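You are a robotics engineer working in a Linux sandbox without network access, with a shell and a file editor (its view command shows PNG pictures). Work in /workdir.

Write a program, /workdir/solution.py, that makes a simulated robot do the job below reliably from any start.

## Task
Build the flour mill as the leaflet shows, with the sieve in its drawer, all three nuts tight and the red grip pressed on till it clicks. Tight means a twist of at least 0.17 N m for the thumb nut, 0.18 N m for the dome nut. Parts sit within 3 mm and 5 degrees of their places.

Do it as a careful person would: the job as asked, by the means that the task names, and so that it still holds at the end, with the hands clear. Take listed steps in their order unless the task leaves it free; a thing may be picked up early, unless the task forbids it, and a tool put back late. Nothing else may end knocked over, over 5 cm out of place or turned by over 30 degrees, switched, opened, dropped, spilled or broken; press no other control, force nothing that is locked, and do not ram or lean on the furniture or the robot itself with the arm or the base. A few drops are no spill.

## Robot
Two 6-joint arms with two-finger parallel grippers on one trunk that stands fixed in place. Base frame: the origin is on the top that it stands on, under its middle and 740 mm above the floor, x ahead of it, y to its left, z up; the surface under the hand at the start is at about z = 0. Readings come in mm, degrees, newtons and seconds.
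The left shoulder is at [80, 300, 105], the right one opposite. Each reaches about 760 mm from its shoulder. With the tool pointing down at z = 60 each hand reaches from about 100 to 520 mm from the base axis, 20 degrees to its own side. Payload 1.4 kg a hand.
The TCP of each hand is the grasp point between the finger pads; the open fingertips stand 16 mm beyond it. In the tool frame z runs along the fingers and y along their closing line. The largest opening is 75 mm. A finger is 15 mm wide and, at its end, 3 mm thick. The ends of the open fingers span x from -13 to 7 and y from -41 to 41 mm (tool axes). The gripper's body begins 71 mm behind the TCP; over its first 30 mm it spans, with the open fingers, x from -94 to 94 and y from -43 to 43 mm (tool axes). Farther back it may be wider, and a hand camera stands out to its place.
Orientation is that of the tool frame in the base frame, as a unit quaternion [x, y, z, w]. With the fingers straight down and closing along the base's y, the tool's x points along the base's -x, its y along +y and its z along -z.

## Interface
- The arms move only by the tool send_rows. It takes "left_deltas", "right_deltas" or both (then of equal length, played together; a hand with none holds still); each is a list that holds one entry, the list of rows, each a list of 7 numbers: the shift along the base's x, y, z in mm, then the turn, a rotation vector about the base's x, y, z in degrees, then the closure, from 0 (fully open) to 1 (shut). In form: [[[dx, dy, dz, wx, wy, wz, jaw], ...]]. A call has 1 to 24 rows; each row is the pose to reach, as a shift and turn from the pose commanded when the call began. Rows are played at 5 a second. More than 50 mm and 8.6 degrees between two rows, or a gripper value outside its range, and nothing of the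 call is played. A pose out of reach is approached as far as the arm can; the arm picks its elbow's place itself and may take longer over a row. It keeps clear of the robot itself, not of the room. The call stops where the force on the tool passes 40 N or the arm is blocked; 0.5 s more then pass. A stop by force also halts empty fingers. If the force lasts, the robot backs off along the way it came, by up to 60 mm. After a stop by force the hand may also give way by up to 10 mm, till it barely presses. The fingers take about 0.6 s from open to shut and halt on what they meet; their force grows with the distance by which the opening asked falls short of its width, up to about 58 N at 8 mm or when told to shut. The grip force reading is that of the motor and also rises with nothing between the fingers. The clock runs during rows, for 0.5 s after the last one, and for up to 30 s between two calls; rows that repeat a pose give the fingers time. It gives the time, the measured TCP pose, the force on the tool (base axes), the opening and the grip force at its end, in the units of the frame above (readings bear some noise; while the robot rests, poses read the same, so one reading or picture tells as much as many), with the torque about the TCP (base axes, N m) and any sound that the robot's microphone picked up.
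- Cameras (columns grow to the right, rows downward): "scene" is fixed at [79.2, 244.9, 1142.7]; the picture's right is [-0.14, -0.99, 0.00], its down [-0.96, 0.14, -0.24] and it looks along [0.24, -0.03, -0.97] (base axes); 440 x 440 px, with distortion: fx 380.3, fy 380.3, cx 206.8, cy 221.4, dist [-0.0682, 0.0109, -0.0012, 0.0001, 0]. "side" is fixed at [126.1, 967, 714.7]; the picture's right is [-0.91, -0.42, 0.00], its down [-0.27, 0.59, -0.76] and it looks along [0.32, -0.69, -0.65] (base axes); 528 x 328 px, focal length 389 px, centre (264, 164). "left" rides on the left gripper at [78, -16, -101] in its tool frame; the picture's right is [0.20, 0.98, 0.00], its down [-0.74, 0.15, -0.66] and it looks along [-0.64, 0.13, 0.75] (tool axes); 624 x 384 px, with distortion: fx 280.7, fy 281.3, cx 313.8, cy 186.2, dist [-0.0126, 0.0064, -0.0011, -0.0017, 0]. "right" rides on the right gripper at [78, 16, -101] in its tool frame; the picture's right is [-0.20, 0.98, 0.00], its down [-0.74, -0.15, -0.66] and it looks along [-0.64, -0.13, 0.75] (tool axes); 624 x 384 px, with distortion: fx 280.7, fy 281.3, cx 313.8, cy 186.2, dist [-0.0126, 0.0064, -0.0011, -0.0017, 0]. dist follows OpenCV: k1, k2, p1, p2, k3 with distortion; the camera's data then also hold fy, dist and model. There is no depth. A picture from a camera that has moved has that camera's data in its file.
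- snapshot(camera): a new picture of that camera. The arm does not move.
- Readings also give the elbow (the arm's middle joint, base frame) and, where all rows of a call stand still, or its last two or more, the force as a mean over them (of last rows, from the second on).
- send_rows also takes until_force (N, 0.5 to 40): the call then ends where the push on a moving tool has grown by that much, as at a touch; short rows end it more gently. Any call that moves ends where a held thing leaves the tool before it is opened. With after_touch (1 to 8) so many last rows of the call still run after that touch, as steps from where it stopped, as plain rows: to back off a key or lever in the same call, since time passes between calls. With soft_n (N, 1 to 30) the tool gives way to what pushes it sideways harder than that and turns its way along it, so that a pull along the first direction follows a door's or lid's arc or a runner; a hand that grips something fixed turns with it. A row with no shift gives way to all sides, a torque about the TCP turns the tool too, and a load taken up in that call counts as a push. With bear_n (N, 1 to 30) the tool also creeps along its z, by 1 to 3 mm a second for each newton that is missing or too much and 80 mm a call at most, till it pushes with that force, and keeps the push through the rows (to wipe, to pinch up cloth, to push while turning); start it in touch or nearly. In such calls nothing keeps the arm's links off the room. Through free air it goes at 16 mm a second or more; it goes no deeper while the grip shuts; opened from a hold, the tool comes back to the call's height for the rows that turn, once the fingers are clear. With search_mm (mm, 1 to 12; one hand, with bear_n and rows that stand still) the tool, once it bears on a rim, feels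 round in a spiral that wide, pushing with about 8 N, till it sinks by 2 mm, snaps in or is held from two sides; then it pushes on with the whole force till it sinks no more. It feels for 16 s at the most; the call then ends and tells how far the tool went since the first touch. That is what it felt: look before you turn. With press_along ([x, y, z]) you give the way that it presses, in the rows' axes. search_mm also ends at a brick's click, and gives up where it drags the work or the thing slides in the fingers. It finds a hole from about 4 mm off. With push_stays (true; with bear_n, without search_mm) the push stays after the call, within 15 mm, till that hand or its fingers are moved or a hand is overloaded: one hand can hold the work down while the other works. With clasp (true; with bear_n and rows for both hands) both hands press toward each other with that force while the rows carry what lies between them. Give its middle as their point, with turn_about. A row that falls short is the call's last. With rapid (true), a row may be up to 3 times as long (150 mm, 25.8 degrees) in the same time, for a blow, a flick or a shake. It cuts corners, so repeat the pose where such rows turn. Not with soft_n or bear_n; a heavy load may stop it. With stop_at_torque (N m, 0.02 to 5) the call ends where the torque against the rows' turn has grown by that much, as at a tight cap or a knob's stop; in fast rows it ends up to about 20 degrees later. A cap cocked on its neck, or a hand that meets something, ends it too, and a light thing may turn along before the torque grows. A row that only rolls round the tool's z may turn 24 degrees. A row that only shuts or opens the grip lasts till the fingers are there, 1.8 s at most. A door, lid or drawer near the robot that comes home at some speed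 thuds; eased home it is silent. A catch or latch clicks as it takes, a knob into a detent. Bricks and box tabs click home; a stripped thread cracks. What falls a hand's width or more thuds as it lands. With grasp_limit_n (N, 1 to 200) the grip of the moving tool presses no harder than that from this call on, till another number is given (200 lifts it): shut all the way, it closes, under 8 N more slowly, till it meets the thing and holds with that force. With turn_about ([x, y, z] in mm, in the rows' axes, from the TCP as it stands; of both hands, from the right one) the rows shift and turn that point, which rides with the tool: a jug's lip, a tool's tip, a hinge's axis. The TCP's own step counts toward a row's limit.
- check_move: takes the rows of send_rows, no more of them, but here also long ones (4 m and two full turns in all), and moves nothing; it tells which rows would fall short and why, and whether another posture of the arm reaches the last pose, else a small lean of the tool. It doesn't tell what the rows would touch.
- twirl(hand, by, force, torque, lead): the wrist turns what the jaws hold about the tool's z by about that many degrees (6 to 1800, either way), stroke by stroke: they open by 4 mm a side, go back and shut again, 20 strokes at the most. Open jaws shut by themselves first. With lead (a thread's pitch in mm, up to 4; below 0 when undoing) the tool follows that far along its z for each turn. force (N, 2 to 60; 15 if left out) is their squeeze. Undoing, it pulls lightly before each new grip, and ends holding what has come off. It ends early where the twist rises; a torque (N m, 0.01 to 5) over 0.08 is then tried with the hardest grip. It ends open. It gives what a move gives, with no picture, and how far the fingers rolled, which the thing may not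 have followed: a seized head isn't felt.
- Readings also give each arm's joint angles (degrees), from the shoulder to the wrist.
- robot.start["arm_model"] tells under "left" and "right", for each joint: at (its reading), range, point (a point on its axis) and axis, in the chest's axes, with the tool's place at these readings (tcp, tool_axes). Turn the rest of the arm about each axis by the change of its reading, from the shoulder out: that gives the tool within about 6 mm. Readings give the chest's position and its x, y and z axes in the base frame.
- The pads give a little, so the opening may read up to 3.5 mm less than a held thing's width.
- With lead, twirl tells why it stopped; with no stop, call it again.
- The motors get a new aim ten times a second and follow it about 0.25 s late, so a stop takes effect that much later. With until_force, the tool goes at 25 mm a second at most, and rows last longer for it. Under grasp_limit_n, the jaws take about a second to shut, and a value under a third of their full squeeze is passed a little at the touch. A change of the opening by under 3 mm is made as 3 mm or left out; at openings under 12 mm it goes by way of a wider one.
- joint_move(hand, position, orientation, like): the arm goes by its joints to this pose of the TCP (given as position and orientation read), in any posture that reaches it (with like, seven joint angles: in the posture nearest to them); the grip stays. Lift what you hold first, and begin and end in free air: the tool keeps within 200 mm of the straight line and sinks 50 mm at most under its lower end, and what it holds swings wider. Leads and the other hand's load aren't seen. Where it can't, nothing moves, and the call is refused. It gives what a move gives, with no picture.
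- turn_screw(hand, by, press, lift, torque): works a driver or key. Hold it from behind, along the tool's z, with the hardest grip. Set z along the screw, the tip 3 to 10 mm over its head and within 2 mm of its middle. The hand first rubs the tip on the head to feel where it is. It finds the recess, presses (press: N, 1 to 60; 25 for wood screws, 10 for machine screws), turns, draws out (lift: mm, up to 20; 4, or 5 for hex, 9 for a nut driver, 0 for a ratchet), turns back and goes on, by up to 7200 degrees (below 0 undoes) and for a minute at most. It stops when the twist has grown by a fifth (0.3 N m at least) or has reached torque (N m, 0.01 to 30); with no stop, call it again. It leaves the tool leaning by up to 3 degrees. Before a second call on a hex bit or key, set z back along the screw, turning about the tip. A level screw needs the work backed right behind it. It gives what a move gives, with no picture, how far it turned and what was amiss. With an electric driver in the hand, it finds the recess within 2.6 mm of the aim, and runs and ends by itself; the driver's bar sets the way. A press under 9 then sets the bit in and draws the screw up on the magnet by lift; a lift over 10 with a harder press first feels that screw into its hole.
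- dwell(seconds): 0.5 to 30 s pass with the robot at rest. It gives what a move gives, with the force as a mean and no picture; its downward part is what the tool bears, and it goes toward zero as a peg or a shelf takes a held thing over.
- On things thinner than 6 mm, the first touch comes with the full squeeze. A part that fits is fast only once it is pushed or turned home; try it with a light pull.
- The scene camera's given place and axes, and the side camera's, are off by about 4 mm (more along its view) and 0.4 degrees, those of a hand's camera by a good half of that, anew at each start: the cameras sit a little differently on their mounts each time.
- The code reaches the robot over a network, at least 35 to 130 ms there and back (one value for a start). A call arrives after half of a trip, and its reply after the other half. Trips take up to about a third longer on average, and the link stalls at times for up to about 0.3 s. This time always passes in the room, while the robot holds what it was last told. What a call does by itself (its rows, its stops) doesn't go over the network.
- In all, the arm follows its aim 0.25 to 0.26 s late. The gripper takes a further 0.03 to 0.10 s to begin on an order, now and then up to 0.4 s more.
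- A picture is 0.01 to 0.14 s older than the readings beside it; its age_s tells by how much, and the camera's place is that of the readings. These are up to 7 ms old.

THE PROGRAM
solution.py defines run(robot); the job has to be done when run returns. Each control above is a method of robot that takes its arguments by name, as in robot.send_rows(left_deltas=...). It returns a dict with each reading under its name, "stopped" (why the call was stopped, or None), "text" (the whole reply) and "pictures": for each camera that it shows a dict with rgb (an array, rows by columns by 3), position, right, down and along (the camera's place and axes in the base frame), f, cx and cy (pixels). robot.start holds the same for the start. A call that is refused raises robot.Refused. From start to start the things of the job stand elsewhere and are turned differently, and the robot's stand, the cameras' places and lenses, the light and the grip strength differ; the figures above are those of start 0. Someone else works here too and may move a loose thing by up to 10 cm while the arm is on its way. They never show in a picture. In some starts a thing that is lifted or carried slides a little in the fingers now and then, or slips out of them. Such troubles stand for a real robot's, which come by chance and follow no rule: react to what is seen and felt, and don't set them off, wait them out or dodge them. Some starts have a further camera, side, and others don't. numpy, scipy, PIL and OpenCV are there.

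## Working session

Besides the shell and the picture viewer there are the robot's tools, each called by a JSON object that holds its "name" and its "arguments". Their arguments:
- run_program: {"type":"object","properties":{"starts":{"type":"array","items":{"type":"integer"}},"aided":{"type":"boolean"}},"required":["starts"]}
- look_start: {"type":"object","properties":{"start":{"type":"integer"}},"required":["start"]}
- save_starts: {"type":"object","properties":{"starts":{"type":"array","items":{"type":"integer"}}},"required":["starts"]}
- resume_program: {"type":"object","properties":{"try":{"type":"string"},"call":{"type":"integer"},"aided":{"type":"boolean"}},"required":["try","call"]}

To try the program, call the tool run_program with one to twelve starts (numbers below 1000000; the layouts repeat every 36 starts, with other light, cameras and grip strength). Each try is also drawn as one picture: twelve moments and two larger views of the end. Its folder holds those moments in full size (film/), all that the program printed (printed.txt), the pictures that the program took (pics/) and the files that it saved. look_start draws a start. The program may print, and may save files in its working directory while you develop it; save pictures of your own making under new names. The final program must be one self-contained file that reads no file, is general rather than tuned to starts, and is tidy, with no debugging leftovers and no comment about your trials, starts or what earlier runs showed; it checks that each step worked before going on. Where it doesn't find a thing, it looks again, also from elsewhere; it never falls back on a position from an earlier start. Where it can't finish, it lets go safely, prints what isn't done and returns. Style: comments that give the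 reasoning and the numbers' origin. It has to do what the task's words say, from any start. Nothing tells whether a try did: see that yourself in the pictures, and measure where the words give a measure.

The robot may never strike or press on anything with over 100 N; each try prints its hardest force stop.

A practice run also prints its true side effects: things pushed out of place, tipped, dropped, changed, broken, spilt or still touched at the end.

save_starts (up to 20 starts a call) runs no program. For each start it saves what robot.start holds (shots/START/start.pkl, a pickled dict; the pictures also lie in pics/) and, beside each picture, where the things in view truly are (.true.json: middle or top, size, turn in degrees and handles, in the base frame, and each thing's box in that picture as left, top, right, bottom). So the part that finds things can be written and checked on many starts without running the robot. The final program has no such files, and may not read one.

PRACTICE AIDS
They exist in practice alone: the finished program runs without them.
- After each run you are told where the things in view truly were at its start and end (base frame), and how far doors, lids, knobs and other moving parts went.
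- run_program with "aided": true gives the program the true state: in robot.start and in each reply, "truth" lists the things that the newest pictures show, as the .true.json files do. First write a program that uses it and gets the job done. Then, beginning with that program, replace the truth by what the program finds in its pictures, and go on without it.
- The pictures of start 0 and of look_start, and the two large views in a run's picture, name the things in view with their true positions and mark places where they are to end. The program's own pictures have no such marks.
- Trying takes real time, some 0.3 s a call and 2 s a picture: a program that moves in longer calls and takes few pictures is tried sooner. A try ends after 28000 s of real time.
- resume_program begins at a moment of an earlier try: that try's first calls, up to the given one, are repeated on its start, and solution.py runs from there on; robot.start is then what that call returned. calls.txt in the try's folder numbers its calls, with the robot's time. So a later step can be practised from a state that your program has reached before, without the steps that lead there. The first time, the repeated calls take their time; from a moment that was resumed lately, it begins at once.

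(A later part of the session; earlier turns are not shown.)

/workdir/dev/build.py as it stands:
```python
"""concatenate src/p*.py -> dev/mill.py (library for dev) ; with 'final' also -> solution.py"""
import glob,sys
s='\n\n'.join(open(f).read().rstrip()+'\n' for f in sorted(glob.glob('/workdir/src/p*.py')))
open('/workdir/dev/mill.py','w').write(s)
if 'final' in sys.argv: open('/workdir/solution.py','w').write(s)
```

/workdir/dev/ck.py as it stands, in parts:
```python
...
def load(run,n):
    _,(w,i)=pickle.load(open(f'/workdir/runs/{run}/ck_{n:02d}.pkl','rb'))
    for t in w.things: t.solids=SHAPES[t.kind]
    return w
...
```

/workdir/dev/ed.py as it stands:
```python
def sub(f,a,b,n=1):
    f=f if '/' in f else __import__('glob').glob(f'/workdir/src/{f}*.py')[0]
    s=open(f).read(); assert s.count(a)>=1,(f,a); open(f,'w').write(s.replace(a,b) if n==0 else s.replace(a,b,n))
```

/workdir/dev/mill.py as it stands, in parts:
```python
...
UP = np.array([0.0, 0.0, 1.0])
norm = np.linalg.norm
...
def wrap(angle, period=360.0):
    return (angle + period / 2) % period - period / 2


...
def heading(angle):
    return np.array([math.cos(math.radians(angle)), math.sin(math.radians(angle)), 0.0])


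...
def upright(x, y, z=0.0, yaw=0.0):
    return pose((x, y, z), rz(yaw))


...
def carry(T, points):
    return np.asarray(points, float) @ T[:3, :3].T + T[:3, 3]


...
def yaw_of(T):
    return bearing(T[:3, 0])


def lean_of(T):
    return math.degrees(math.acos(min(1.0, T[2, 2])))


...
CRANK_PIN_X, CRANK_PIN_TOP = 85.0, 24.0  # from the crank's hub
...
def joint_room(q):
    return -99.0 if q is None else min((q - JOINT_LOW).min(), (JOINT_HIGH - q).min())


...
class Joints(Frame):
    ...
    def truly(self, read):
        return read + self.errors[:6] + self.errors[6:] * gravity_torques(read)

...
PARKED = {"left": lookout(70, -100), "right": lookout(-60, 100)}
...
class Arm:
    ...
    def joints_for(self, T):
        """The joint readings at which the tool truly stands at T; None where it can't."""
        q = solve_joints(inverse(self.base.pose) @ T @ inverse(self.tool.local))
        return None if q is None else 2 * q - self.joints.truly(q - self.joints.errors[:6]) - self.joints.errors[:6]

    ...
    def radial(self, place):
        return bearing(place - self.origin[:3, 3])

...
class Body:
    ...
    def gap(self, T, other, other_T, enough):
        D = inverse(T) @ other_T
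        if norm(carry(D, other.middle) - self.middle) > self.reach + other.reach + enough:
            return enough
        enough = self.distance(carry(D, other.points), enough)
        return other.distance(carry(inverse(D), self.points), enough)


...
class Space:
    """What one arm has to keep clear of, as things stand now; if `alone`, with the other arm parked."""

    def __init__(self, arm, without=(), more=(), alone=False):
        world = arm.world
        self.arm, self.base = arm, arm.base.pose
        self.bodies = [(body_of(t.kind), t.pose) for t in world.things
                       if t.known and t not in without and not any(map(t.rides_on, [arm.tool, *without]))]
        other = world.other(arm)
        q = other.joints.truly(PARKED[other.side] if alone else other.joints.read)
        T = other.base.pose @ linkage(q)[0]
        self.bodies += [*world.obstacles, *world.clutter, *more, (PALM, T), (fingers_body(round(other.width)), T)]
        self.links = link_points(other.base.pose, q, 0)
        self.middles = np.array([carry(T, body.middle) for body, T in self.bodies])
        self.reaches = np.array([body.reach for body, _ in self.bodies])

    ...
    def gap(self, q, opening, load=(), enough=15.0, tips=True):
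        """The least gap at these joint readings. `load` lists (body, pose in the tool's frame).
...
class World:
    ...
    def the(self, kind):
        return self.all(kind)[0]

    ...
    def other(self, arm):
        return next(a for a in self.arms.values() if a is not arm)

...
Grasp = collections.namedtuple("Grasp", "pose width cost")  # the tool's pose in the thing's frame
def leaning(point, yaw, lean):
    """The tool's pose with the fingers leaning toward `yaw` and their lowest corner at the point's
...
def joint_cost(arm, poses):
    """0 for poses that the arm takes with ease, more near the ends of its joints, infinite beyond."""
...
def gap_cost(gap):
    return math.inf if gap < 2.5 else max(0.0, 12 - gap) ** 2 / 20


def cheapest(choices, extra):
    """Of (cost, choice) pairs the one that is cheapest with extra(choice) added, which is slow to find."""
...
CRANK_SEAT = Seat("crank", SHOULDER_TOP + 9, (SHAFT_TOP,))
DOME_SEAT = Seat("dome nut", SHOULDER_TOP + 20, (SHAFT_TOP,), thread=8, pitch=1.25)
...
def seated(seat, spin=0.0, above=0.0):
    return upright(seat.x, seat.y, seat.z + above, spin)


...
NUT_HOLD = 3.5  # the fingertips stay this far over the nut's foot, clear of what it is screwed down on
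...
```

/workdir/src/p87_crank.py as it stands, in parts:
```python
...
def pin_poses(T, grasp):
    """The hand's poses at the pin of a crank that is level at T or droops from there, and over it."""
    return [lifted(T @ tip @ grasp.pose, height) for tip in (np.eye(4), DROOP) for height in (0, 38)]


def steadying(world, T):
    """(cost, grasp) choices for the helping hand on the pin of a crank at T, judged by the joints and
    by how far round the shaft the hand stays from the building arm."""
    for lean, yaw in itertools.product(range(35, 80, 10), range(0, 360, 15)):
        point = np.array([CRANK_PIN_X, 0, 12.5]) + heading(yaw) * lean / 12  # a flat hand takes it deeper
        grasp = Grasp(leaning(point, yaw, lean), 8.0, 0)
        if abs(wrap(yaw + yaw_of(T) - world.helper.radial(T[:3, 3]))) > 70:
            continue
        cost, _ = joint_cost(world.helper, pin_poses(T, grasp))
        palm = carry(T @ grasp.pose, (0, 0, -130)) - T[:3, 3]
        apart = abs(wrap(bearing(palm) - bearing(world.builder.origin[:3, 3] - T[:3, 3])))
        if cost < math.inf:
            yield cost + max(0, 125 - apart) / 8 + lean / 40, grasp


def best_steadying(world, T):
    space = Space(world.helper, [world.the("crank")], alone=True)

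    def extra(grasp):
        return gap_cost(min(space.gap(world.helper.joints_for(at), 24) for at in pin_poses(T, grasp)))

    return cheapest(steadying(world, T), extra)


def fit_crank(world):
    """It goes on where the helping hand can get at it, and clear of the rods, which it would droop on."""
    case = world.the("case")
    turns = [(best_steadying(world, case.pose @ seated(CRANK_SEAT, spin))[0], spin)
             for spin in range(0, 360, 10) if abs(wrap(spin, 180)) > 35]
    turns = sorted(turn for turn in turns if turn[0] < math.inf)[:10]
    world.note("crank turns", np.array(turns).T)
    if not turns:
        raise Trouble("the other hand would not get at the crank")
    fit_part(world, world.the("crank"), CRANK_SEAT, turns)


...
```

```bash
cd /workdir; export PYTHONPATH=$PYTHONPATH:/workdir/tmp:/workdir/dev:/workdir/src OMP_NUM_THREADS=1
python - <<'EOF'
from ed import sub
sub('p55','''    """What one arm has to keep clear of, as things stand now; if `alone`, with the other arm parked."""

    def __init__(self, arm, without=(), more=(), alone=False):''','''    """What one arm has to keep clear of, as things stand now. If `alone`, the other arm is taken to be
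    parked, and if joint readings are given for it, to stand at those."""

    def __init__(self, arm, without=(), more=(), alone=False, other_at=None):''')
sub('p55','''        q = other.joints.truly(PARKED[other.side] if alone else other.joints.read)
''','''        q = other.joints.truly(PARKED[other.side] if alone else other.joints.read if other_at is None else other_at)
''')
s=open('src/p87_crank.py').read()
a=s.index('def steadying(world'); b=s.index('def fit_crank')
s=s[:a]+'''def steadying(world, T):
    """(cost, grasp) choices for the helping hand on the pin of a crank at T, judged by the joints and
    by how far the hand stays beyond the shaft, as seen from the building arm."""
    away = heading(world.builder.radial(T[:3, 3]))
    for lean, yaw in itertools.product(range(35, 80, 10), range(0, 360, 15)):
        point = np.array([CRANK_PIN_X, 0, 12.5]) + heading(yaw) * lean / 12  # a flat hand takes it deeper
        grasp = Grasp(leaning(point, yaw, lean), 8.0, 0)
        palm = (carry(T @ grasp.pose, (0, 0, -110)) - T[:3, 3])[:2]
        if abs(wrap(yaw + yaw_of(T) - world.helper.radial(T[:3, 3]))) < 70 and norm(palm) > 85:
            cost = joint_cost(world.helper, pin_poses(T, grasp))[0]
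            yield cost + max(0, 80 - palm @ away[:2]) / 20 + lean / 40, grasp


def best_steadying(world, T):
    """The cheapest of those grasps that leaves the building arm room to swing round the dome nut."""
    builder, helper, without = world.builder, world.helper, [world.the("crank"), world.the("dome nut")]
    space = Space(helper, without, alone=True)
    nut = T[:3, 3] + UP * (DOME_SEAT.z - CRANK_SEAT.z + NUT_HOLD + 4)
    swing = [builder.joints_for(leaning(nut, builder.radial(nut) + spin, 40)) for spin in (-50, -25, 0, 25, 50)]

    def extra(grasp):
        qs = [helper.joints_for(at) for at in pin_poses(T, grasp)]
        cost = gap_cost(min(space.gap(q, 24) for q in qs))
        if cost < math.inf:
            beside = Space(builder, without, other_at=qs[0])
            cost += (math.inf, math.inf, math.inf, 6, 2, 0)[sum(joint_room(q) > 3 and beside.gap(q, 37) > 9 for q in swing)]
        return cost

    return cheapest(steadying(world, T), extra)


'''+s[b:]
open('src/p87_crank.py','w').write(s)
EOF
python dev/build.py
cat > tmp/t5.py <<'EOF'
from ck import *
import time
w=pickle.load(open('/workdir/tmp/dbg.pkl','rb')); case=w.the('case')
for t in w.things:
    if t.kind in('crank','dome nut'): t.known=False
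for x,y,f in [(316,58,218),(188,74,218),(404,65,218),(400,240,218),(330,400,218),(400,64,322),(390,150,142),(300,450,322)]:
    case.local=upright(x,y,0,w.builder.radial(np.array([x,y,0]))+f); t0=time.time()
    R=[(best_steadying(w, case.pose @ seated(CRANK_SEAT, spin)), spin) for spin in range(0, 360, 10) if abs(wrap(spin, 180)) > 35]
    R=sorted([(round(c,1),s,round(wrap(s+yaw_of(case.pose))),round(180-lean_of(g.pose))) for (c,g),s in R if g]); print(x,y,f,round(time.time()-t0,1),len(R),[tuple(map(float,r)) for r in R[:5]])
EOF
python tmp/t5.py;  cat tmp/all_a.txt tmp/all_b.txt | cut -c1-300 | grep -E "^(5|6|7|9|1[0-4]|2[679]|3[0135]) "
```

```text
316 58 218 16.7 12 [(1.8, 100.0, -85.0, 55.0), (1.9, 80.0, -105.0, 55.0), (1.9, 90.0, -95.0, 55.0), (1.9, 120.0, -65.0, 65.0), (2.0, 110.0, -75.0, 65.0)]
188 74 218 41.7 0 []
404 65 218 12.2 11 [(2.1, 100.0, -76.0, 55.0), (2.2, 90.0, -86.0, 55.0), (2.2, 120.0, -56.0, 65.0), (2.3, 80.0, -96.0, 55.0), (2.3, 110.0, -66.0, 65.0)]
400 240 218 4.7 11 [(2.5, 130.0, -22.0, 75.0), (2.6, 120.0, -32.0, 75.0), (2.7, 110.0, -42.0, 75.0), (2.8, 100.0, -52.0, 75.0), (2.9, 90.0, -62.0, 75.0)]
330 400 218 1.3 3 [(10.9, 60.0, -62.0, 75.0), (11.3, 50.0, -72.0, 75.0), (11.7, 40.0, -82.0, 75.0)]
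400 64 322 22.4 15 [(2.6, 40.0, -33.0, 75.0), (2.6, 320.0, -113.0, 55.0), (2.7, 50.0, -23.0, 75.0), (3.0, 60.0, -13.0, 75.0), (3.0, 80.0, 7.0, 75.0)]
390 150 142 16.0 13 [(2.6, 220.0, -22.0, 75.0), (2.8, 230.0, -12.0, 75.0), (2.9, 140.0, -102.0, 65.0), (3.0, 130.0, -112.0, 65.0), (3.8, 120.0, -122.0, 75.0)]
300 450 322 1.0 3 [(19.1, 270.0, -96.0, 75.0), (19.4, 260.0, -106.0, 75.0), (19.5, 250.0, -116.0, 75.0)]
26 OK cpu 91 sim 927 calls 534 pics 202 relays ['thumb nut/l'] sites ['10.0:[397. 329.]-92>[381. 345.]-127'] 3 hard [('crank', 10.8, 'l')] ['the drawer 14', 'the cone 21'] 
27 OK cpu 88 sim 975 calls 563 pics 213 relays ['drawer/l'] sites ['6.9:[401.  47.]-102>[401.  47.]-172'] 3 hard [('drawer', inf, 'l'), ('hopper', 3.1, 'r'), ('grip', 2.0, 'r')] ['the drawer 29'] 
```

```bash
cd /workdir; ps aux | grep -c fake.py; cat tmp/all_a.txt tmp/all_b.txt | cut -c1-200; wc -l src/*.py
```

```text
5
32 FAIL the cone: neither hand gets at the cone in fit_part bring fetch relay relay relay cpu 92 sim 258 calls 152 pics 73 relays ['ring/l', 'thumb nut/l', 'drawer/l', 'thumb nut/l', 'bush/r'] sites [
8 OK cpu 84 sim 955 calls 551 pics 209 relays ['thumb nut/r', 'crank/l'] sites ['5.8:[416.9  48.3]-100>[400.9  64.3]-80'] 2 hard [('hopper', 3.2, 'r'), ('thumb nut', inf, 'l'), ('crank', inf, 'l')] ['
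28 OK cpu 102 sim 958 calls 545 pics 203 relays ['bush/l', 'bridge/l'] sites ['4.4:[372.  26.]-89>[372.  26.]-89'] 2 hard [('shaft', 2.1, 'r'), ('cone', 8.4, 'r'), ('hopper', 2.8, 'r'), ('bridge', inf
1 OK cpu 114 sim 965 calls 562 pics 216 relays ['sieve/l', 'drawer/l'] sites ['7.7:[422.9  28. ]-97>[390.9  60. ]-171'] 3 hard [('sieve', inf, 'l'), ('drawer', inf, 'l'), ('hopper', 3.1, 'r'), ('dome 
0 OK cpu 109 sim 941 calls 551 pics 211 relays ['drawer/l', 'crank/l'] sites ['6.4:[402.3 226.3]-91>[402.3 242.3]-145'] 2 hard [('drawer', inf, 'l'), ('crank', inf, 'l')] ['the drawer 29', 'the bush 2
2 OK cpu 81 sim 913 calls 537 pics 204 relays [] sites ['8.0:[386.9  42.5]-90>[402.9  42.5]-172'] 3 hard [('hopper', 3.3, 'r')] ['the drawer 20', 'the cone 8', 'the dome nut 8'] 
4 OK cpu 84 sim 966 calls 566 pics 218 relays ['crank/l', 'dome nut/r'] sites ['7.0:[429.4 140.3]-87>[413.4 156.3]-157'] 3 hard [('crank', inf, 'l'), ('dome nut', inf, 'l')] ['the drawer 21', 'the cra
5 OK cpu 240 sim 939 calls 546 pics 207 relays ['drawer/l'] sites ['16.0:[257.4 335.4]103>[337.4 351.4]-132'] 3 hard [('crank', 13.6, 'l')] ['the drawer 74', 'the cone 70', 'the bridge 12', 'the bush 
16 OK cpu 100 sim 1043 calls 617 pics 227 relays ['ring/l', 'crank/l'] sites ['8.4:[355. 382.]-99>[323. 398.]-122'] 2 hard [('ring', inf, 'l'), ('crank', inf, 'l'), ('crank', 14.9, 'l')] ['the ring 9'
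17 OK cpu 71 sim 979 calls 566 pics 216 relays ['thumb nut/l', 'thumb nut/l', 'cone/r'] sites ['14.1:[419. 346.]-83>[387. 346.]-127'] 4 hard [('cone', inf, 'l'), ('crank', 10.5, 'l')] ['the drawer 18'
18 FAIL the drawer: the hand can't get at the case in fit_drawer make_site shift_case cpu 4 sim 27 calls 17 pics 9 relays [] sites ['11.4:[155.7 137.9]120>[187.7  73.9]150'] 1 hard [] [] 
19 OK cpu 67 sim 931 calls 541 pics 203 relays ['hopper/r'] sites ['4.7:[395. 153.]-177>[395. 153.]-173'] 2 hard [('hopper', inf, 'l')] ['the drawer 13'] 
21 FAIL tightening the thumb nut: out of reach in tighten_thumb_nut screw_down approach travel reachable cpu 82 sim 565 calls 332 pics 134 relays ['drawer/l'] sites ['8.6:[390.  25.]-93>[406.  41.]-17
22 FAIL tightening the dome nut: no room to turn the dome nut in tighten_dome_nut screw_down __init__ cpu 71 sim 773 calls 453 pics 179 relays ['bridge/l'] sites ['6.0:[404.  65.]-117>[404.  65.]-169'
23 OK cpu 87 sim 954 calls 540 pics 203 relays [] sites ['7.6:[378.  32.]-88>[378.  64.]-172'] 3 hard [('hopper', 3.2, 'r'), ('bridge', 3.9, 'r'), ('spacer', 4.1, 'r')] ['the drawer 23'] 
24 FAIL tightening the dome nut: no room to turn the dome nut in tighten_dome_nut screw_down __init__ cpu 79 sim 738 calls 435 pics 172 relays [] sites ['6.8:[316.  58.]-91>[316.  58.]-178'] 2 hard [(
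25 OK cpu 91 sim 973 calls 569 pics 218 relays ['grip/l', 'bridge/l'] sites ['11.9:[431.  51.]-93>[383.  99.]-167'] 4 hard [('hopper', 3.6, 'r'), ('bridge', inf, 'l'), ('bush', 7.6, 'r')] ['the drawer
26 OK cpu 91 sim 927 calls 534 pics 202 relays ['thumb nut/l'] sites ['10.0:[397. 329.]-92>[381. 345.]-127'] 3 hard [('crank', 10.8, 'l')] ['the drawer 14', 'the cone 21'] 
27 OK cpu 88 sim 975 calls 563 pics 213 relays ['drawer/l'] sites ['6.9:[401.  47.]-102>[401.  47.]-172'] 3 hard [('drawer', inf, 'l'), ('hopper', 3.1, 'r'), ('grip', 2.0, 'r')] ['the drawer 29'] 
29 FAIL tightening the dome nut: no room to turn the dome nut in tighten_dome_nut screw_down __init__ cpu 79 sim 769 calls 455 pics 181 relays ['bush/l'] sites ['11.1:[413.  59.]73>[397.  59.]175'] 3 
    15 src/p00_head.py
   256 src/p10_geom.py
   117 src/p20_models.py
   177 src/p30_frames.py
   266 src/p40_vision.py
   217 src/p50_arm.py
   152 src/p55_clear.py
   166 src/p60_world.py
   276 src/p62_find.py
    88 src/p64_survey.py
   208 src/p70_handle.py
   150 src/p75_fetch.py
   218 src/p80_fit.py
   111 src/p82_drawer.py
   133 src/p85_screw.py
   126 src/p87_crank.py
   178 src/p90_site.py
    70 src/p95_run.py
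  2924 total
```

```bash
cd /workdir; cat src/p87_crank.py src/p90_site.py
```

```text
# ----------------------------------------------------------------------------
# The crank. The shaft turns along with the dome nut, so the other hand holds
# the crank's pin meanwhile.
# ----------------------------------------------------------------------------


def pin_poses(T, grasp):
    """The hand's poses at the pin of a crank that is level at T or droops from there, and over it."""
    return [lifted(T @ tip @ grasp.pose, height) for tip in (np.eye(4), DROOP) for height in (0, 38)]


def steadying(world, T):
    """(cost, grasp) choices for the helping hand on the pin of a crank at T, judged by the joints and
    by how far the hand stays beyond the shaft, as seen from the building arm."""
    away = heading(world.builder.radial(T[:3, 3]))
    for lean, yaw in itertools.product(range(35, 80, 10), range(0, 360, 15)):
        point = np.array([CRANK_PIN_X, 0, 12.5]) + heading(yaw) * lean / 12  # a flat hand takes it deeper
        grasp = Grasp(leaning(point, yaw, lean), 8.0, 0)
        palm = (carry(T @ grasp.pose, (0, 0, -110)) - T[:3, 3])[:2]
        if abs(wrap(yaw + yaw_of(T) - world.helper.radial(T[:3, 3]))) < 70 and norm(palm) > 85:
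            cost = joint_cost(world.helper, pin_poses(T, grasp))[0]
            yield cost + max(0, 80 - palm @ away[:2]) / 20 + lean / 40, grasp


def best_steadying(world, T):
    """The cheapest of those grasps that leaves the building arm room to swing round the dome nut."""
    builder, helper, without = world.builder, world.helper, [world.the("crank"), world.the("dome nut")]
    space = Space(helper, without, alone=True)
    nut = T[:3, 3] + UP * (DOME_SEAT.z - CRANK_SEAT.z + NUT_HOLD + 4)
    swing = [builder.joints_for(leaning(nut, builder.radial(nut) + spin, 40)) for spin in (-50, -25, 0, 25, 50)]

    def extra(grasp):
        qs = [helper.joints_for(at) for at in pin_poses(T, grasp)]
        cost = gap_cost(min(space.gap(q, 24) for q in qs))
        if cost < math.inf:
            beside = Space(builder, without, other_at=qs[0])
            cost += (math.inf, math.inf, math.inf, 6, 2, 0)[sum(joint_room(q) > 3 and beside.gap(q, 37) > 9 for q in swing)]
        return cost

    return cheapest(steadying(world, T), extra)


def fit_crank(world):
    """It goes on where the helping hand can get at it, and clear of the rods, which it would droop on."""
    case = world.the("case")
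    turns = [(best_steadying(world, case.pose @ seated(CRANK_SEAT, spin))[0], spin)
             for spin in range(0, 360, 10) if abs(wrap(spin, 180)) > 35]
    turns = sorted(turn for turn in turns if turn[0] < math.inf)[:10]
    world.note("crank turns", np.array(turns).T)
    if not turns:
        raise Trouble("the other hand would not get at the crank")
    fit_part(world, world.the("crank"), CRANK_SEAT, turns)


def tighten_dome_nut(world):
    builder, helper = world.builder, world.helper
    case, crank, nut = world.the("case"), world.the("crank"), world.the("dome nut")
    builder.park()
    level = seated(CRANK_SEAT, yaw_of(crank.local))
    cost, grasp = best_steadying(world, case.pose @ level)
    if grasp is None:
        raise Trouble("the other hand can't get at the crank")
    world.note("steady", cost, round(180 - lean_of(grasp.pose)), round(yaw_of(crank.pose @ grasp.pose)))
    reach_for(helper, crank, grasp, 0, (20, 8))
    if not 4 < helper.grip(0) < 11:
        raise Trouble("the fingers missed the crank's pin")
    # Tipped, the crank bites on the shaft and keeps that from turning.
    helper.glide(lifted(helper.aim, -6), 3)
    hold, raised = inverse(crank.pose) @ helper.pose, []

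    def attend(left):
        """The nut would jam on the tipped crank's high side, so for the last turns the crank is held
        level, and pushed toward the shaft instead."""
        if left < 4 and not raised:
            raised.append(seated(CRANK_SEAT, yaw_of(crank.local)))
            T = case.pose @ raised[0]
            helper.move(T @ hold, step=3)
            settle(helper, T @ hold, UP * FINGER_TIP, 3, 1.5, tries=2)
            helper.glide(shifted(helper.aim, -4 * T[:3, 0]), 3)
            crank.put(case, raised[0], [1, 1, 0.5, 2, 2, 2])

    screw_down(builder, nut, DOME_SEAT, attend)
    helper.release(6)
    helper.withdraw(35)
    crank.loosen([0.5, 0.5, 0.5, 3, 3, 4])
    seen = world.look(helper, crank)
    world.note("crank", seen, round(lean_of(crank.local), 1), crank.local[:3, 3], nut.local[:3, 3])
    builder.withdraw(30)
    helper.park()
    if lean_of(crank.local) > 4:
        raise Trouble("the crank is not clamped level")


def point_crank(world):
    """The leaflet shows the crank along the bridge, to the right. The tight nut turns it there."""
    arm, case, crank = world.builder, world.the("case"), world.the("crank")
    spanner = Spanner(arm, world.the("dome nut"))
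    spanner.approach()
    for _ in range(10):
        crank.put(case, seated(CRANK_SEAT, yaw_of(crank.local)), [0.8, 0.8, 0.5, 1, 1, 8])
        world.look(arm, crank, case)
        off = wrap(yaw_of(crank.local) - 160) + 160  # only a small overshoot is turned back
        world.note("crank at", round(off, 1), world.seen[crank])
        if abs(off) < 2.5:
            arm.withdraw(30)
            return
        spanner.line_up()
        turn, _ = spanner.twist(min(off, spanner.first - spanner.last))
        crank.local = spun(-turn) @ crank.local
    raise Trouble("the crank does not turn")


def fit_grip(world):
    crank, grip = world.the("crank"), world.the("grip")
    arm, spin = bring(world, grip, GRIP_SEAT)
    aim, point = arm.aim_for(crank.pose @ seated(GRIP_SEAT, spin) @ inverse(grip.local)), grip.local[:3, 3]
    world.heard = ""
    for force in (12, 18, 24, 30, 35):  # push fits take 6 to 30 N
        if arm.held and not world.heard:
            arm.glide(arm.pressing(aim, point, -UP * force), 6)
    world.note("heard", world.heard, force)
    clicked = bool(world.heard)
    arm.glide(aim, 8)
    let_go(arm, grip, GRIP_SEAT._replace(thread=0), spin)
    if not clicked and grip.local[2, 3] > GRIP_SEAT.z + 0.8:
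        raise Trouble("the grip has not clicked")
# ----------------------------------------------------------------------------
# The building site. The case is slid to where the arms reach all of the work,
# and loose parts are taken out of its way and out of the drawer's lane.
# ----------------------------------------------------------------------------

LANE = Body([box(-64, 64, -235, -75, 0, 60, "lane")], 12.0)
MILL = Body(SHAPES["case"][:2] + [box(-68, 68, -44, 44, DECK, ROD_TOP, "mill"), box(-62, 62, -90, 62, 0, 62, "mill"),
                                  tube(14, 0, ROD_TOP, 212, "mill")], 10.0)
# The case's turn against the building arm's line of sight. The bridge can be put on only with the rods
# within 55 degrees of that line, and the hand with the ring passes a rod only beyond 30 degrees.
FACINGS = {218: 0, 322: 0, 142: 1.5, 38: 2.5}


def on_the_way(T, goal, shift, turn):
    """The case's pose with these shares of the shift and of the turn to the goal done."""
    return upright(*(T + shift * (goal - T))[:2, 3], 0, yaw_of(T) + turn * wrap(yaw_of(goal) - yaw_of(T)))


def sweep(T, goal):
    """Poses that cover the case's way; its turn lags, as the fingers slip."""
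    steps = int(max(norm((goal - T)[:2, 3]) / 25, abs(wrap(yaw_of(goal) - yaw_of(T))) / 12)) + 1
    return [on_the_way(T, goal, min(1.0, k / steps * lead), k / steps)
            for k in range(1, steps + 1) for lead in (1.0, 1.6)]


def site_cost(world, T):
    """What the arms' reach says of building the mill at T."""
    far, across = (norm((T - arm.origin)[:2, 3]) for arm in (world.builder, world.helper))
    facing = yaw_of(T) - world.builder.radial(T[:3, 3])
    off, cost = min((abs(wrap(facing - best)), cost) for best, cost in FACINGS.items())
    if not (235 < far < 450 and across < 770 and 30 < abs(wrap(facing, 180)) < 57):
        return math.inf
    return cost + max(0, off - 8) ** 2 / 25 + (max(0, 290 - far, far - 415, (across - 700) / 2) / 15) ** 2


def plan_site(world):
    """The best pose for the case, and the loose things that are in the way there."""
    case, drawer = world.the("case"), world.the("drawer")
    start = case.pose
    loose = world.loose()
    fixed = [(body_of(t.kind), t.pose) for t in world.all("leaflet") + world.all("rack") if t.known]
    bodies = [(body_of(t.kind), t.pose) for t in loose] + fixed + world.obstacles + world.clutter
    outlines = [np.unique(p[p[:, 2] < 80, :2].round(), axis=0) for p in (carry(T, b.points) for b, T in bodies)]
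    owner = np.repeat(np.minimum(np.arange(len(bodies)), len(loose)), [len(points) for points in outlines])
    points = np.vstack(outlines)
    near = norm(points - start[:2, 3], axis=1) < 440
    points, owner = points[near], owner[near]

    def gaps(T, middle, half):
        """Of each outline point from a rectangle in the frame T."""
        return (np.abs((points - T[:2, 3]) @ T[:2, :2] - middle) - half).max(1)

    least = np.minimum(8, gaps(start, 0, 75) - 2)
    goals = [(0, start)]
    for dx, dy in itertools.product(range(-160, 161, 16), repeat=2):
        x, y = start[:2, 3] + (dx, dy)
        radial = world.builder.radial(np.array([x, y, 0]))
        for yaw in [yaw_of(start)] + [radial + facing + off for facing in FACINGS for off in (0, 7, -7)]:
            goals.append((4 + math.hypot(dx, dy) / 40 + abs(wrap(yaw - yaw_of(start))) / 40, upright(x, y, 0, yaw)))
    blockers = {}

    def extra(n):
        T = goals[n][1]
        in_lane = owner[gaps(T, (0, -152), (62, 77)) < (8 if n else 4)]
        if len(loose) in in_lane:
            return math.inf
        swept = [owner[gaps(on, 0, 75) < least] for on in sweep(start, T)] if n else []
        blocking = set(np.concatenate([in_lane[in_lane != loose.index(drawer)], *swept]))
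        if len(loose) in blocking:
            return math.inf
        blockers[n] = [loose[k] for k in sorted(blocking)]
        return sum(3 + body_of(thing.kind).reach / 30 for thing in blockers[n])

    def lane_cost(n):
        space = Space(world.builder, [case, drawer, *blockers[n]], [(body_of("case"), goals[n][1])], alone=True)
        return cheapest([(g.cost, g) for g in grasps("drawer")], lambda g: plan_lane(space, goals[n][1], g))[0]

    choices = [(cost + site_cost(world, T), n) for n, (cost, T) in enumerate(goals)]
    choices = sorted((cost + extra(n), n) for cost, n in choices if cost < math.inf)
    cost, n = cheapest(choices[:60], lane_cost)
    if n is None:
        raise Trouble("no place to build the mill")
    world.note("site", round(cost, 1), start[:2, 3], round(yaw_of(start)), "to", goals[n][1][:2, 3], round(yaw_of(goals[n][1])), [t.kind for t in blockers[n]])
    return goals[n][1] if n else None, blockers[n]


def drag_case(arm, goal, sense):
    """The case weighs more than a hand may lift, so the hand only takes half of the weight, which
    halves the friction. It is turned in that sense till the fingers have slipped too far round."""
    world, case, level = arm.world, arm.held, arm.aim[2, 3]
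    arm.glide(lifted(arm.aim, 26), 10)  # the arm gives about 0.45 N for each mm
    for _ in range(10):
        miss, turn = (goal - case.pose)[:3, 3] * (1, 1, 0), wrap(yaw_of(goal) - yaw_of(case.pose))
        slip = sense * wrap(yaw_of(inverse(case.pose) @ arm.pose), 180)
        world.note("case", miss, round(turn), round(slip))
        n, centre = int(max(norm(miss) / 8, abs(turn) / 3)) + 1, carry(arm.read, case.local[:3, 3])
        aims = [shifted(turned(arm.aim, UP * turn * k / n, centre), miss * k / n) for k in range(1, min(n, 11) + 1)]
        aims = list(itertools.takewhile(lambda T: joint_room(solve_joints(inverse(arm.origin) @ T)) > 2, aims))
        if norm(miss) < 8 and abs(turn) < 3 or slip > 30 or not aims:
            break
        arm.send(aims + aims[-1:])
        case.loosen([1.5, 1.5, 1.5, 2, 2, 2 + min(abs(turn), 33) / 4])
        world.look(arm, case)
    arm.glide(pose((*arm.read[:2, 3], level), arm.read[:3, :3]), 10)


def shift_case(world, goal):
    """Slide the case toward the goal pose, as far as one grasp allows."""
    case = world.the("case")
    sense = np.sign(wrap(yaw_of(goal) - yaw_of(case.pose)))

    def reach(space, grasp):
        """The share of the way that the hand can go; it has to turn a third more than the case."""
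        for share in np.linspace(0, 1.3, 14):
            T = on_the_way(case.pose, goal, min(share, 1), share) @ grasp.pose
            cost, qs = joint_cost(space.arm, [T, lifted(T, 30)])
            if cost == math.inf or space.gap(qs[0], FULL_OPENING) < 4:
                return share - 0.1
        return 1.3

    def way(arm):
        space = Space(arm, [case], alone=True)
        shares = [(reach(space, g), g) for g in grasps("case")]
        # The slip should bring the rod toward the middle between the fingers.
        choices = [(14 - 10 * share + sense * wrap(yaw_of(g.pose), 180) / 24, g) for share, g in shares if share > 0]
        cost, _, choice = best_pick(space, "case", case.pose, choices)
        return cost + 2 * (arm is not world.builder), arm, choice and choice[1]

    _, arm, grasp = min(map(way, world.arms.values()), key=lambda choice: choice[0])
    if grasp is None:
        raise Trouble("neither hand gets at the case")
    world.other(arm).park()
    reach_for(arm, case, grasp, 0, (25, 10))
    shut_on(arm, case, grasp)
    with contextlib.suppress(Lost):  # if the fingers slip off, the case just stays where it has got to
        drag_case(arm, goal, sense)
    arm.release(FULL_OPENING)
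    case.known = True
    case.put(None, upright(*case.place[:2], 0, yaw_of(case.pose)), lying("case", 4, 5))
    seen = world.look(arm, case)
    arm.withdraw(60)
    if not world.look(arm, case) and not seen:
        raise Lost(case)


def hemmed_in(world, site):
    """The parts that can be taken up now, but not once the mill stands there."""
    def takeable(thing, mill):
        for any_lean, arm in itertools.product((False, True), world.arms.values()):
            space = Space(arm, [world.the("case"), *world.loose()], [mill], alone=True)
            if any(plan_pick(space, thing.kind, thing.pose, grasp)[0] < 6
                   for grasp in sorted(grasps(thing.kind, any_lean), key=lambda g: g.cost)):
                return True
        return False

    return [thing for thing in world.loose() if thing.kind != "drawer" and norm(thing.place - site[:3, 3]) < 260
            and not takeable(thing, (MILL, site)) and takeable(thing, (body_of("case"), world.the("case").pose))]


def make_site(world):
    case, moved = world.the("case"), set()
    for _ in range(16):
        goal, blockers = plan_site(world)
        site = case.pose if goal is None else goal
        blockers = blockers or [thing for thing in hemmed_in(world, site) if thing not in moved]
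        if blockers:
            thing, way = blockers[0], [] if goal is None else [(body_of("case"), T) for T in sweep(case.pose, goal)]
            wanted = easy_grasps(thing.kind)
            if thing.kind == "drawer":
                space = Space(world.builder, [case, *blockers], alone=True)
                wanted = [grasp for grasp in grasps("drawer") if plan_lane(space, site, grasp) < 4]
            relay(world, thing, wanted, way + [(LANE, site)] * (thing.kind != "drawer"))
            moved.add(thing)
        elif goal is not None:
            shift_case(world, goal)
        else:
            return
    raise Trouble("the case does not get to its place")
```

```bash
cd /workdir; pkill -f all36; pkill -f fake.py; cat src/p85_screw.py src/p95_run.py; grep -n "def cheapest" -A22 src/*.py | cut -d- -f3- | cut -c1-160
```

```text
# ----------------------------------------------------------------------------
# Nuts. The hand can't point straight down at the top of the mill, so the whole
# arm swings the leaning fingers about the thread, stroke by stroke.
# ----------------------------------------------------------------------------

NUT_HOLD = 3.5  # the fingertips stay this far over the nut's foot, clear of what it is screwed down on
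NUT_PLAY = 6.0  # on the way back each finger stands off by this much
SNUG, TIGHT = 0.11, 0.24  # N m: the first firm rise, and a third over the twist that is asked for
FINGER_TIGHT = 36  # degrees from snug to where the fingers slip on the nut, at about 0.35 N m


def plan_stroke(space, kind, T):
    """The grasp and the first and last spin of the longest clockwise stroke round a nut at T."""
    best = (None, 0, 0)
    opening = opened(HOLDS[kind][0].width, NUT_PLAY)
    facing = round(space.arm.radial(T[:3, 3]) - yaw_of(T))
    for lean in (30, 35, 25, 40, 45):
        grasp, first = leaning((0, 0, NUT_HOLD), 0, lean), None
        for spin in range(facing + 80, facing - 85, -5):
            qs = [space.arm.joints_for(lifted(T @ spun(spin) @ grasp, h)) for h in (-8, 3, 12)]
            if min(map(joint_room, qs)) < 5 or space.gap(qs[1], opening, enough=8) < 4:
                first = None
                continue
            first = spin if first is None else first
            if first - spin > best[1] - best[2]:
                best = (grasp, first, spin)
    return best


class Spanner:
    """One arm's strokes on one nut."""

    def __init__(self, arm, nut):
        self.arm, self.nut = arm, nut
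        self.grasp, self.first, self.last = plan_stroke(Space(arm, [nut]), nut.kind, nut.pose)
        if self.first - self.last < 40:
            raise Trouble(f"no room to turn the {nut.kind}")
        self.width = HOLDS[nut.kind][0].width
        self.open = opened(self.width, NUT_PLAY)

    def goal(self, spin, height=0.0):
        return lifted(self.nut.pose @ spun(spin) @ self.grasp, height)

    def spin(self):
        return self.first + wrap(yaw_of(inverse(self.nut.pose) @ self.arm.pose @ inverse(self.grasp)) - self.first)

    def arc(self, start, end, height=0.0):
        """Rows of up to 20 degrees; the last is repeated, as rapid rows cut corners."""
        spins = np.linspace(start, end, int(abs(end - start) / 20.01) + 2)[1:]
        return [self.arm.aim_for(self.goal(spin, height)) for spin in (*spins, end)]

    def approach(self):
        self.arm.grip(self.open)
        over = [self.goal(self.first, height) for height in (25, 18)]
        self.arm.travel(next((T for T in over if joint_room(self.arm.joints_for(T)) > 2), self.goal(self.first, 12)))
        self.arm.world.look(self.arm, self.nut, self.nut.parent)
        self.arm.move(self.goal(self.first), step=8)

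    def line_up(self):
        self.arm.world.look(self.arm, self.nut)
        settle(self.arm, self.goal(self.first), (FINGER_FRONT, 0, FINGER_TIP), 2.2, 1.6, tries=2)

    def spin_down(self, press):
        """A quick stroke and back, for a nut that runs freely."""
        forth, back = [self.arm.aim] + self.arc(self.first, self.last, -press), self.arc(self.last, self.first)
        back.insert(0, forth[-1])
        if self.arm.send(forth + back, [0] * len(forth) + [self.open] * len(back), rapid=True):
            self.swing_back()

    def swing_back(self):
        self.arm.grip(self.open)
        start = self.spin()
        if norm(difference(self.goal(start), self.arm.pose)[:3]) > 10:
            self.arm.move(self.goal(start), step=6)
        self.arm.send(self.arc(start, self.first), rapid=True)

    def twist(self, by, torque=None):
        """Grip and turn till the torque is met; tells the turn made and whether it was."""
        arm, start = self.arm, self.spin()
        if abs(arm.grip(0) - self.width + 1) > 3:
            raise Trouble(f"the fingers missed the {self.nut.kind}")
        if torque:
            stopped = arm.send(self.arc(start, start - by), rapid=True, stop_at_torque=torque)
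        else:
            turns = np.linspace(0, by, int(abs(by) / 5) + 2)
            stopped = arm.send([arm.aim_for(self.goal(start - turn)) for turn in turns])
        arm.world.note("torque", np.round(arm.torque, 2).tolist())
        turn = start - self.spin()
        self.swing_back()
        return turn, "torque" in (stopped or "")


def screw_down(arm, nut, seat, attend=None):
    """Run a nut that sits on its thread down to its seat and tighten it. Before each stroke, attend
    is told how many millimetres are left."""
    spanner = Spanner(arm, nut)
    stroke = spanner.first - spanner.last
    arm.world.note("stroke", round(180 - lean_of(spanner.grasp)), spanner.first, spanner.last)

    def sink(turn):
        nut.turns += turn / 360
        nut.local = lifted(nut.local, -turn / 360 * seat.pitch)
        nut.loosen([0, 0, 0.25, 0, 0, 0])

    spanner.approach()
    for n in range(int(16 * 360 / stroke)):
        if n % 3 == 0 or n % 2 == 0 and nut.local[2, 3] - seat.z < 2.2:
            spanner.line_up()
        left = nut.local[2, 3] - seat.z
        arm.world.note("left", round(left, 2))
        if attend:
            attend(left)
        # Pictures give the height to 2 mm, and counting the turns to one; near the seat, go by feel.
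        if left > 2.2 and nut.turns < seat.thread / seat.pitch - 1.4:
            spanner.spin_down(6 if n < 3 else 0)  # some 3 N of push, till the thread has caught
            sink(stroke)
            continue
        turn, snug = spanner.twist(stroke, SNUG)
        arm.world.note("twist", round(turn), snug)
        sink(turn)
        for _ in range(3 if snug else 0):
            spanner.twist(FINGER_TIGHT)
            turn, tight = spanner.twist(20, TIGHT)
            arm.world.note("check", round(turn), tight)
            if tight and turn < 14:
                return spanner
    raise Trouble(f"the {nut.kind} does not get tight")


def tighten_thumb_nut(world, nut, seat):
    world.helper.park()
    screw_down(world.builder, nut, seat)
    world.builder.withdraw(30)
# ----------------------------------------------------------------------------
# The job.
# ----------------------------------------------------------------------------


def steps(world):
    """The leaflet's steps in their order, as (what it is, how it is done)."""
    part = functools.partial
    yield "finding the parts", survey
    yield "the sieve", part(fit_part, thing=world.the("sieve"), seat=SIEVE_SEAT)
    yield "the drawer", fit_drawer
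    unused = list(world.things)
    for seat in STACK[:STACK.index(CRANK_SEAT)]:
        thing = next(t for t in unused if t.kind == seat.kind)
        unused.remove(thing)
        yield f"the {seat.kind}", part(fit_part, thing=thing, seat=seat)
        if seat.pitch:
            yield f"tightening the {seat.kind}", part(tighten_thumb_nut, nut=thing, seat=seat)
    yield "the crank", fit_crank
    yield "the dome nut", part(fit_part, thing=world.the("dome nut"), seat=DOME_SEAT)
    yield "tightening the dome nut", tighten_dome_nut
    yield "pointing the crank", point_crank
    yield "the grip", fit_grip


def recover(world, trouble):
    """Get the empty hands clear, and find again what was lost."""
    for arm in world.arms.values():
        if not arm.held and norm(arm.joints.read - PARKED[arm.side]) > 8:
            with contextlib.suppress(Trouble):
                arm.release(6)
                arm.withdraw(45)
    if isinstance(trouble, Lost):
        thing = trouble.thing
        thing.missed.append(thing.place)
        if thing.parent is None or thing.parent.kind == "rack":
            if not search(world, thing):
                show(world, thing, True)


def insist(world, step):
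    """Do a step, with up to five attempts."""
    for attempt in range(5):
        try:
            return step(world)
        except Trouble as trouble:
            if attempt == 4:
                raise
            print(f"Trying again: {trouble}.")
            world.note("TROUBLE", trouble)
            with contextlib.suppress(Trouble):
                recover(world, trouble)


def run(robot):
    world = World(robot)
    todo = list(steps(world))
    try:
        while todo:
            insist(world, todo[0][1])
            del todo[0]
        print("The mill is built.")
    except Trouble as trouble:
        print(f"Giving up: {trouble}. Not done: {', '.join(name for name, _ in todo)}.")
    for arm in world.arms.values():
        with contextlib.suppress(Trouble):
            if arm.held:
                set_aside(arm)
        with contextlib.suppress(Trouble):
            arm.park()
src/p70_handle.py:80:def cheapest(choices, extra):
    """Of (cost, choice) pairs the one that is cheapest with extra(choice) added, which is slow to find."""
    best = (math.inf, None)
    for cost, choice in sorted(choices, key=lambda item: item[0]):
        if cost >= best[0]:
            break
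        cost += extra(choice)
        if cost < best[0]:
            best = (cost, choice)
    return best


PICK_HEIGHTS = (0, 15, 35)


def plan_pick(space, kind, T, grasp):
    """The cost of taking a thing at T with this grasp, and the spin at which that is."""
    choices = []
    for spin in (spins(kind) if kind in ROUND else (0,)):
        cost, qs = joint_cost(space.arm, [lifted(T @ spun(spin) @ grasp.pose, h) for h in PICK_HEIGHTS])
        choices.append((cost, (spin, qs)))
    opening = opened(grasp.width, 8)
    cost, choice = cheapest(choices, lambda c: gap_cost(min(space.gap(q, opening, tips=False) for q in c[1])))
```

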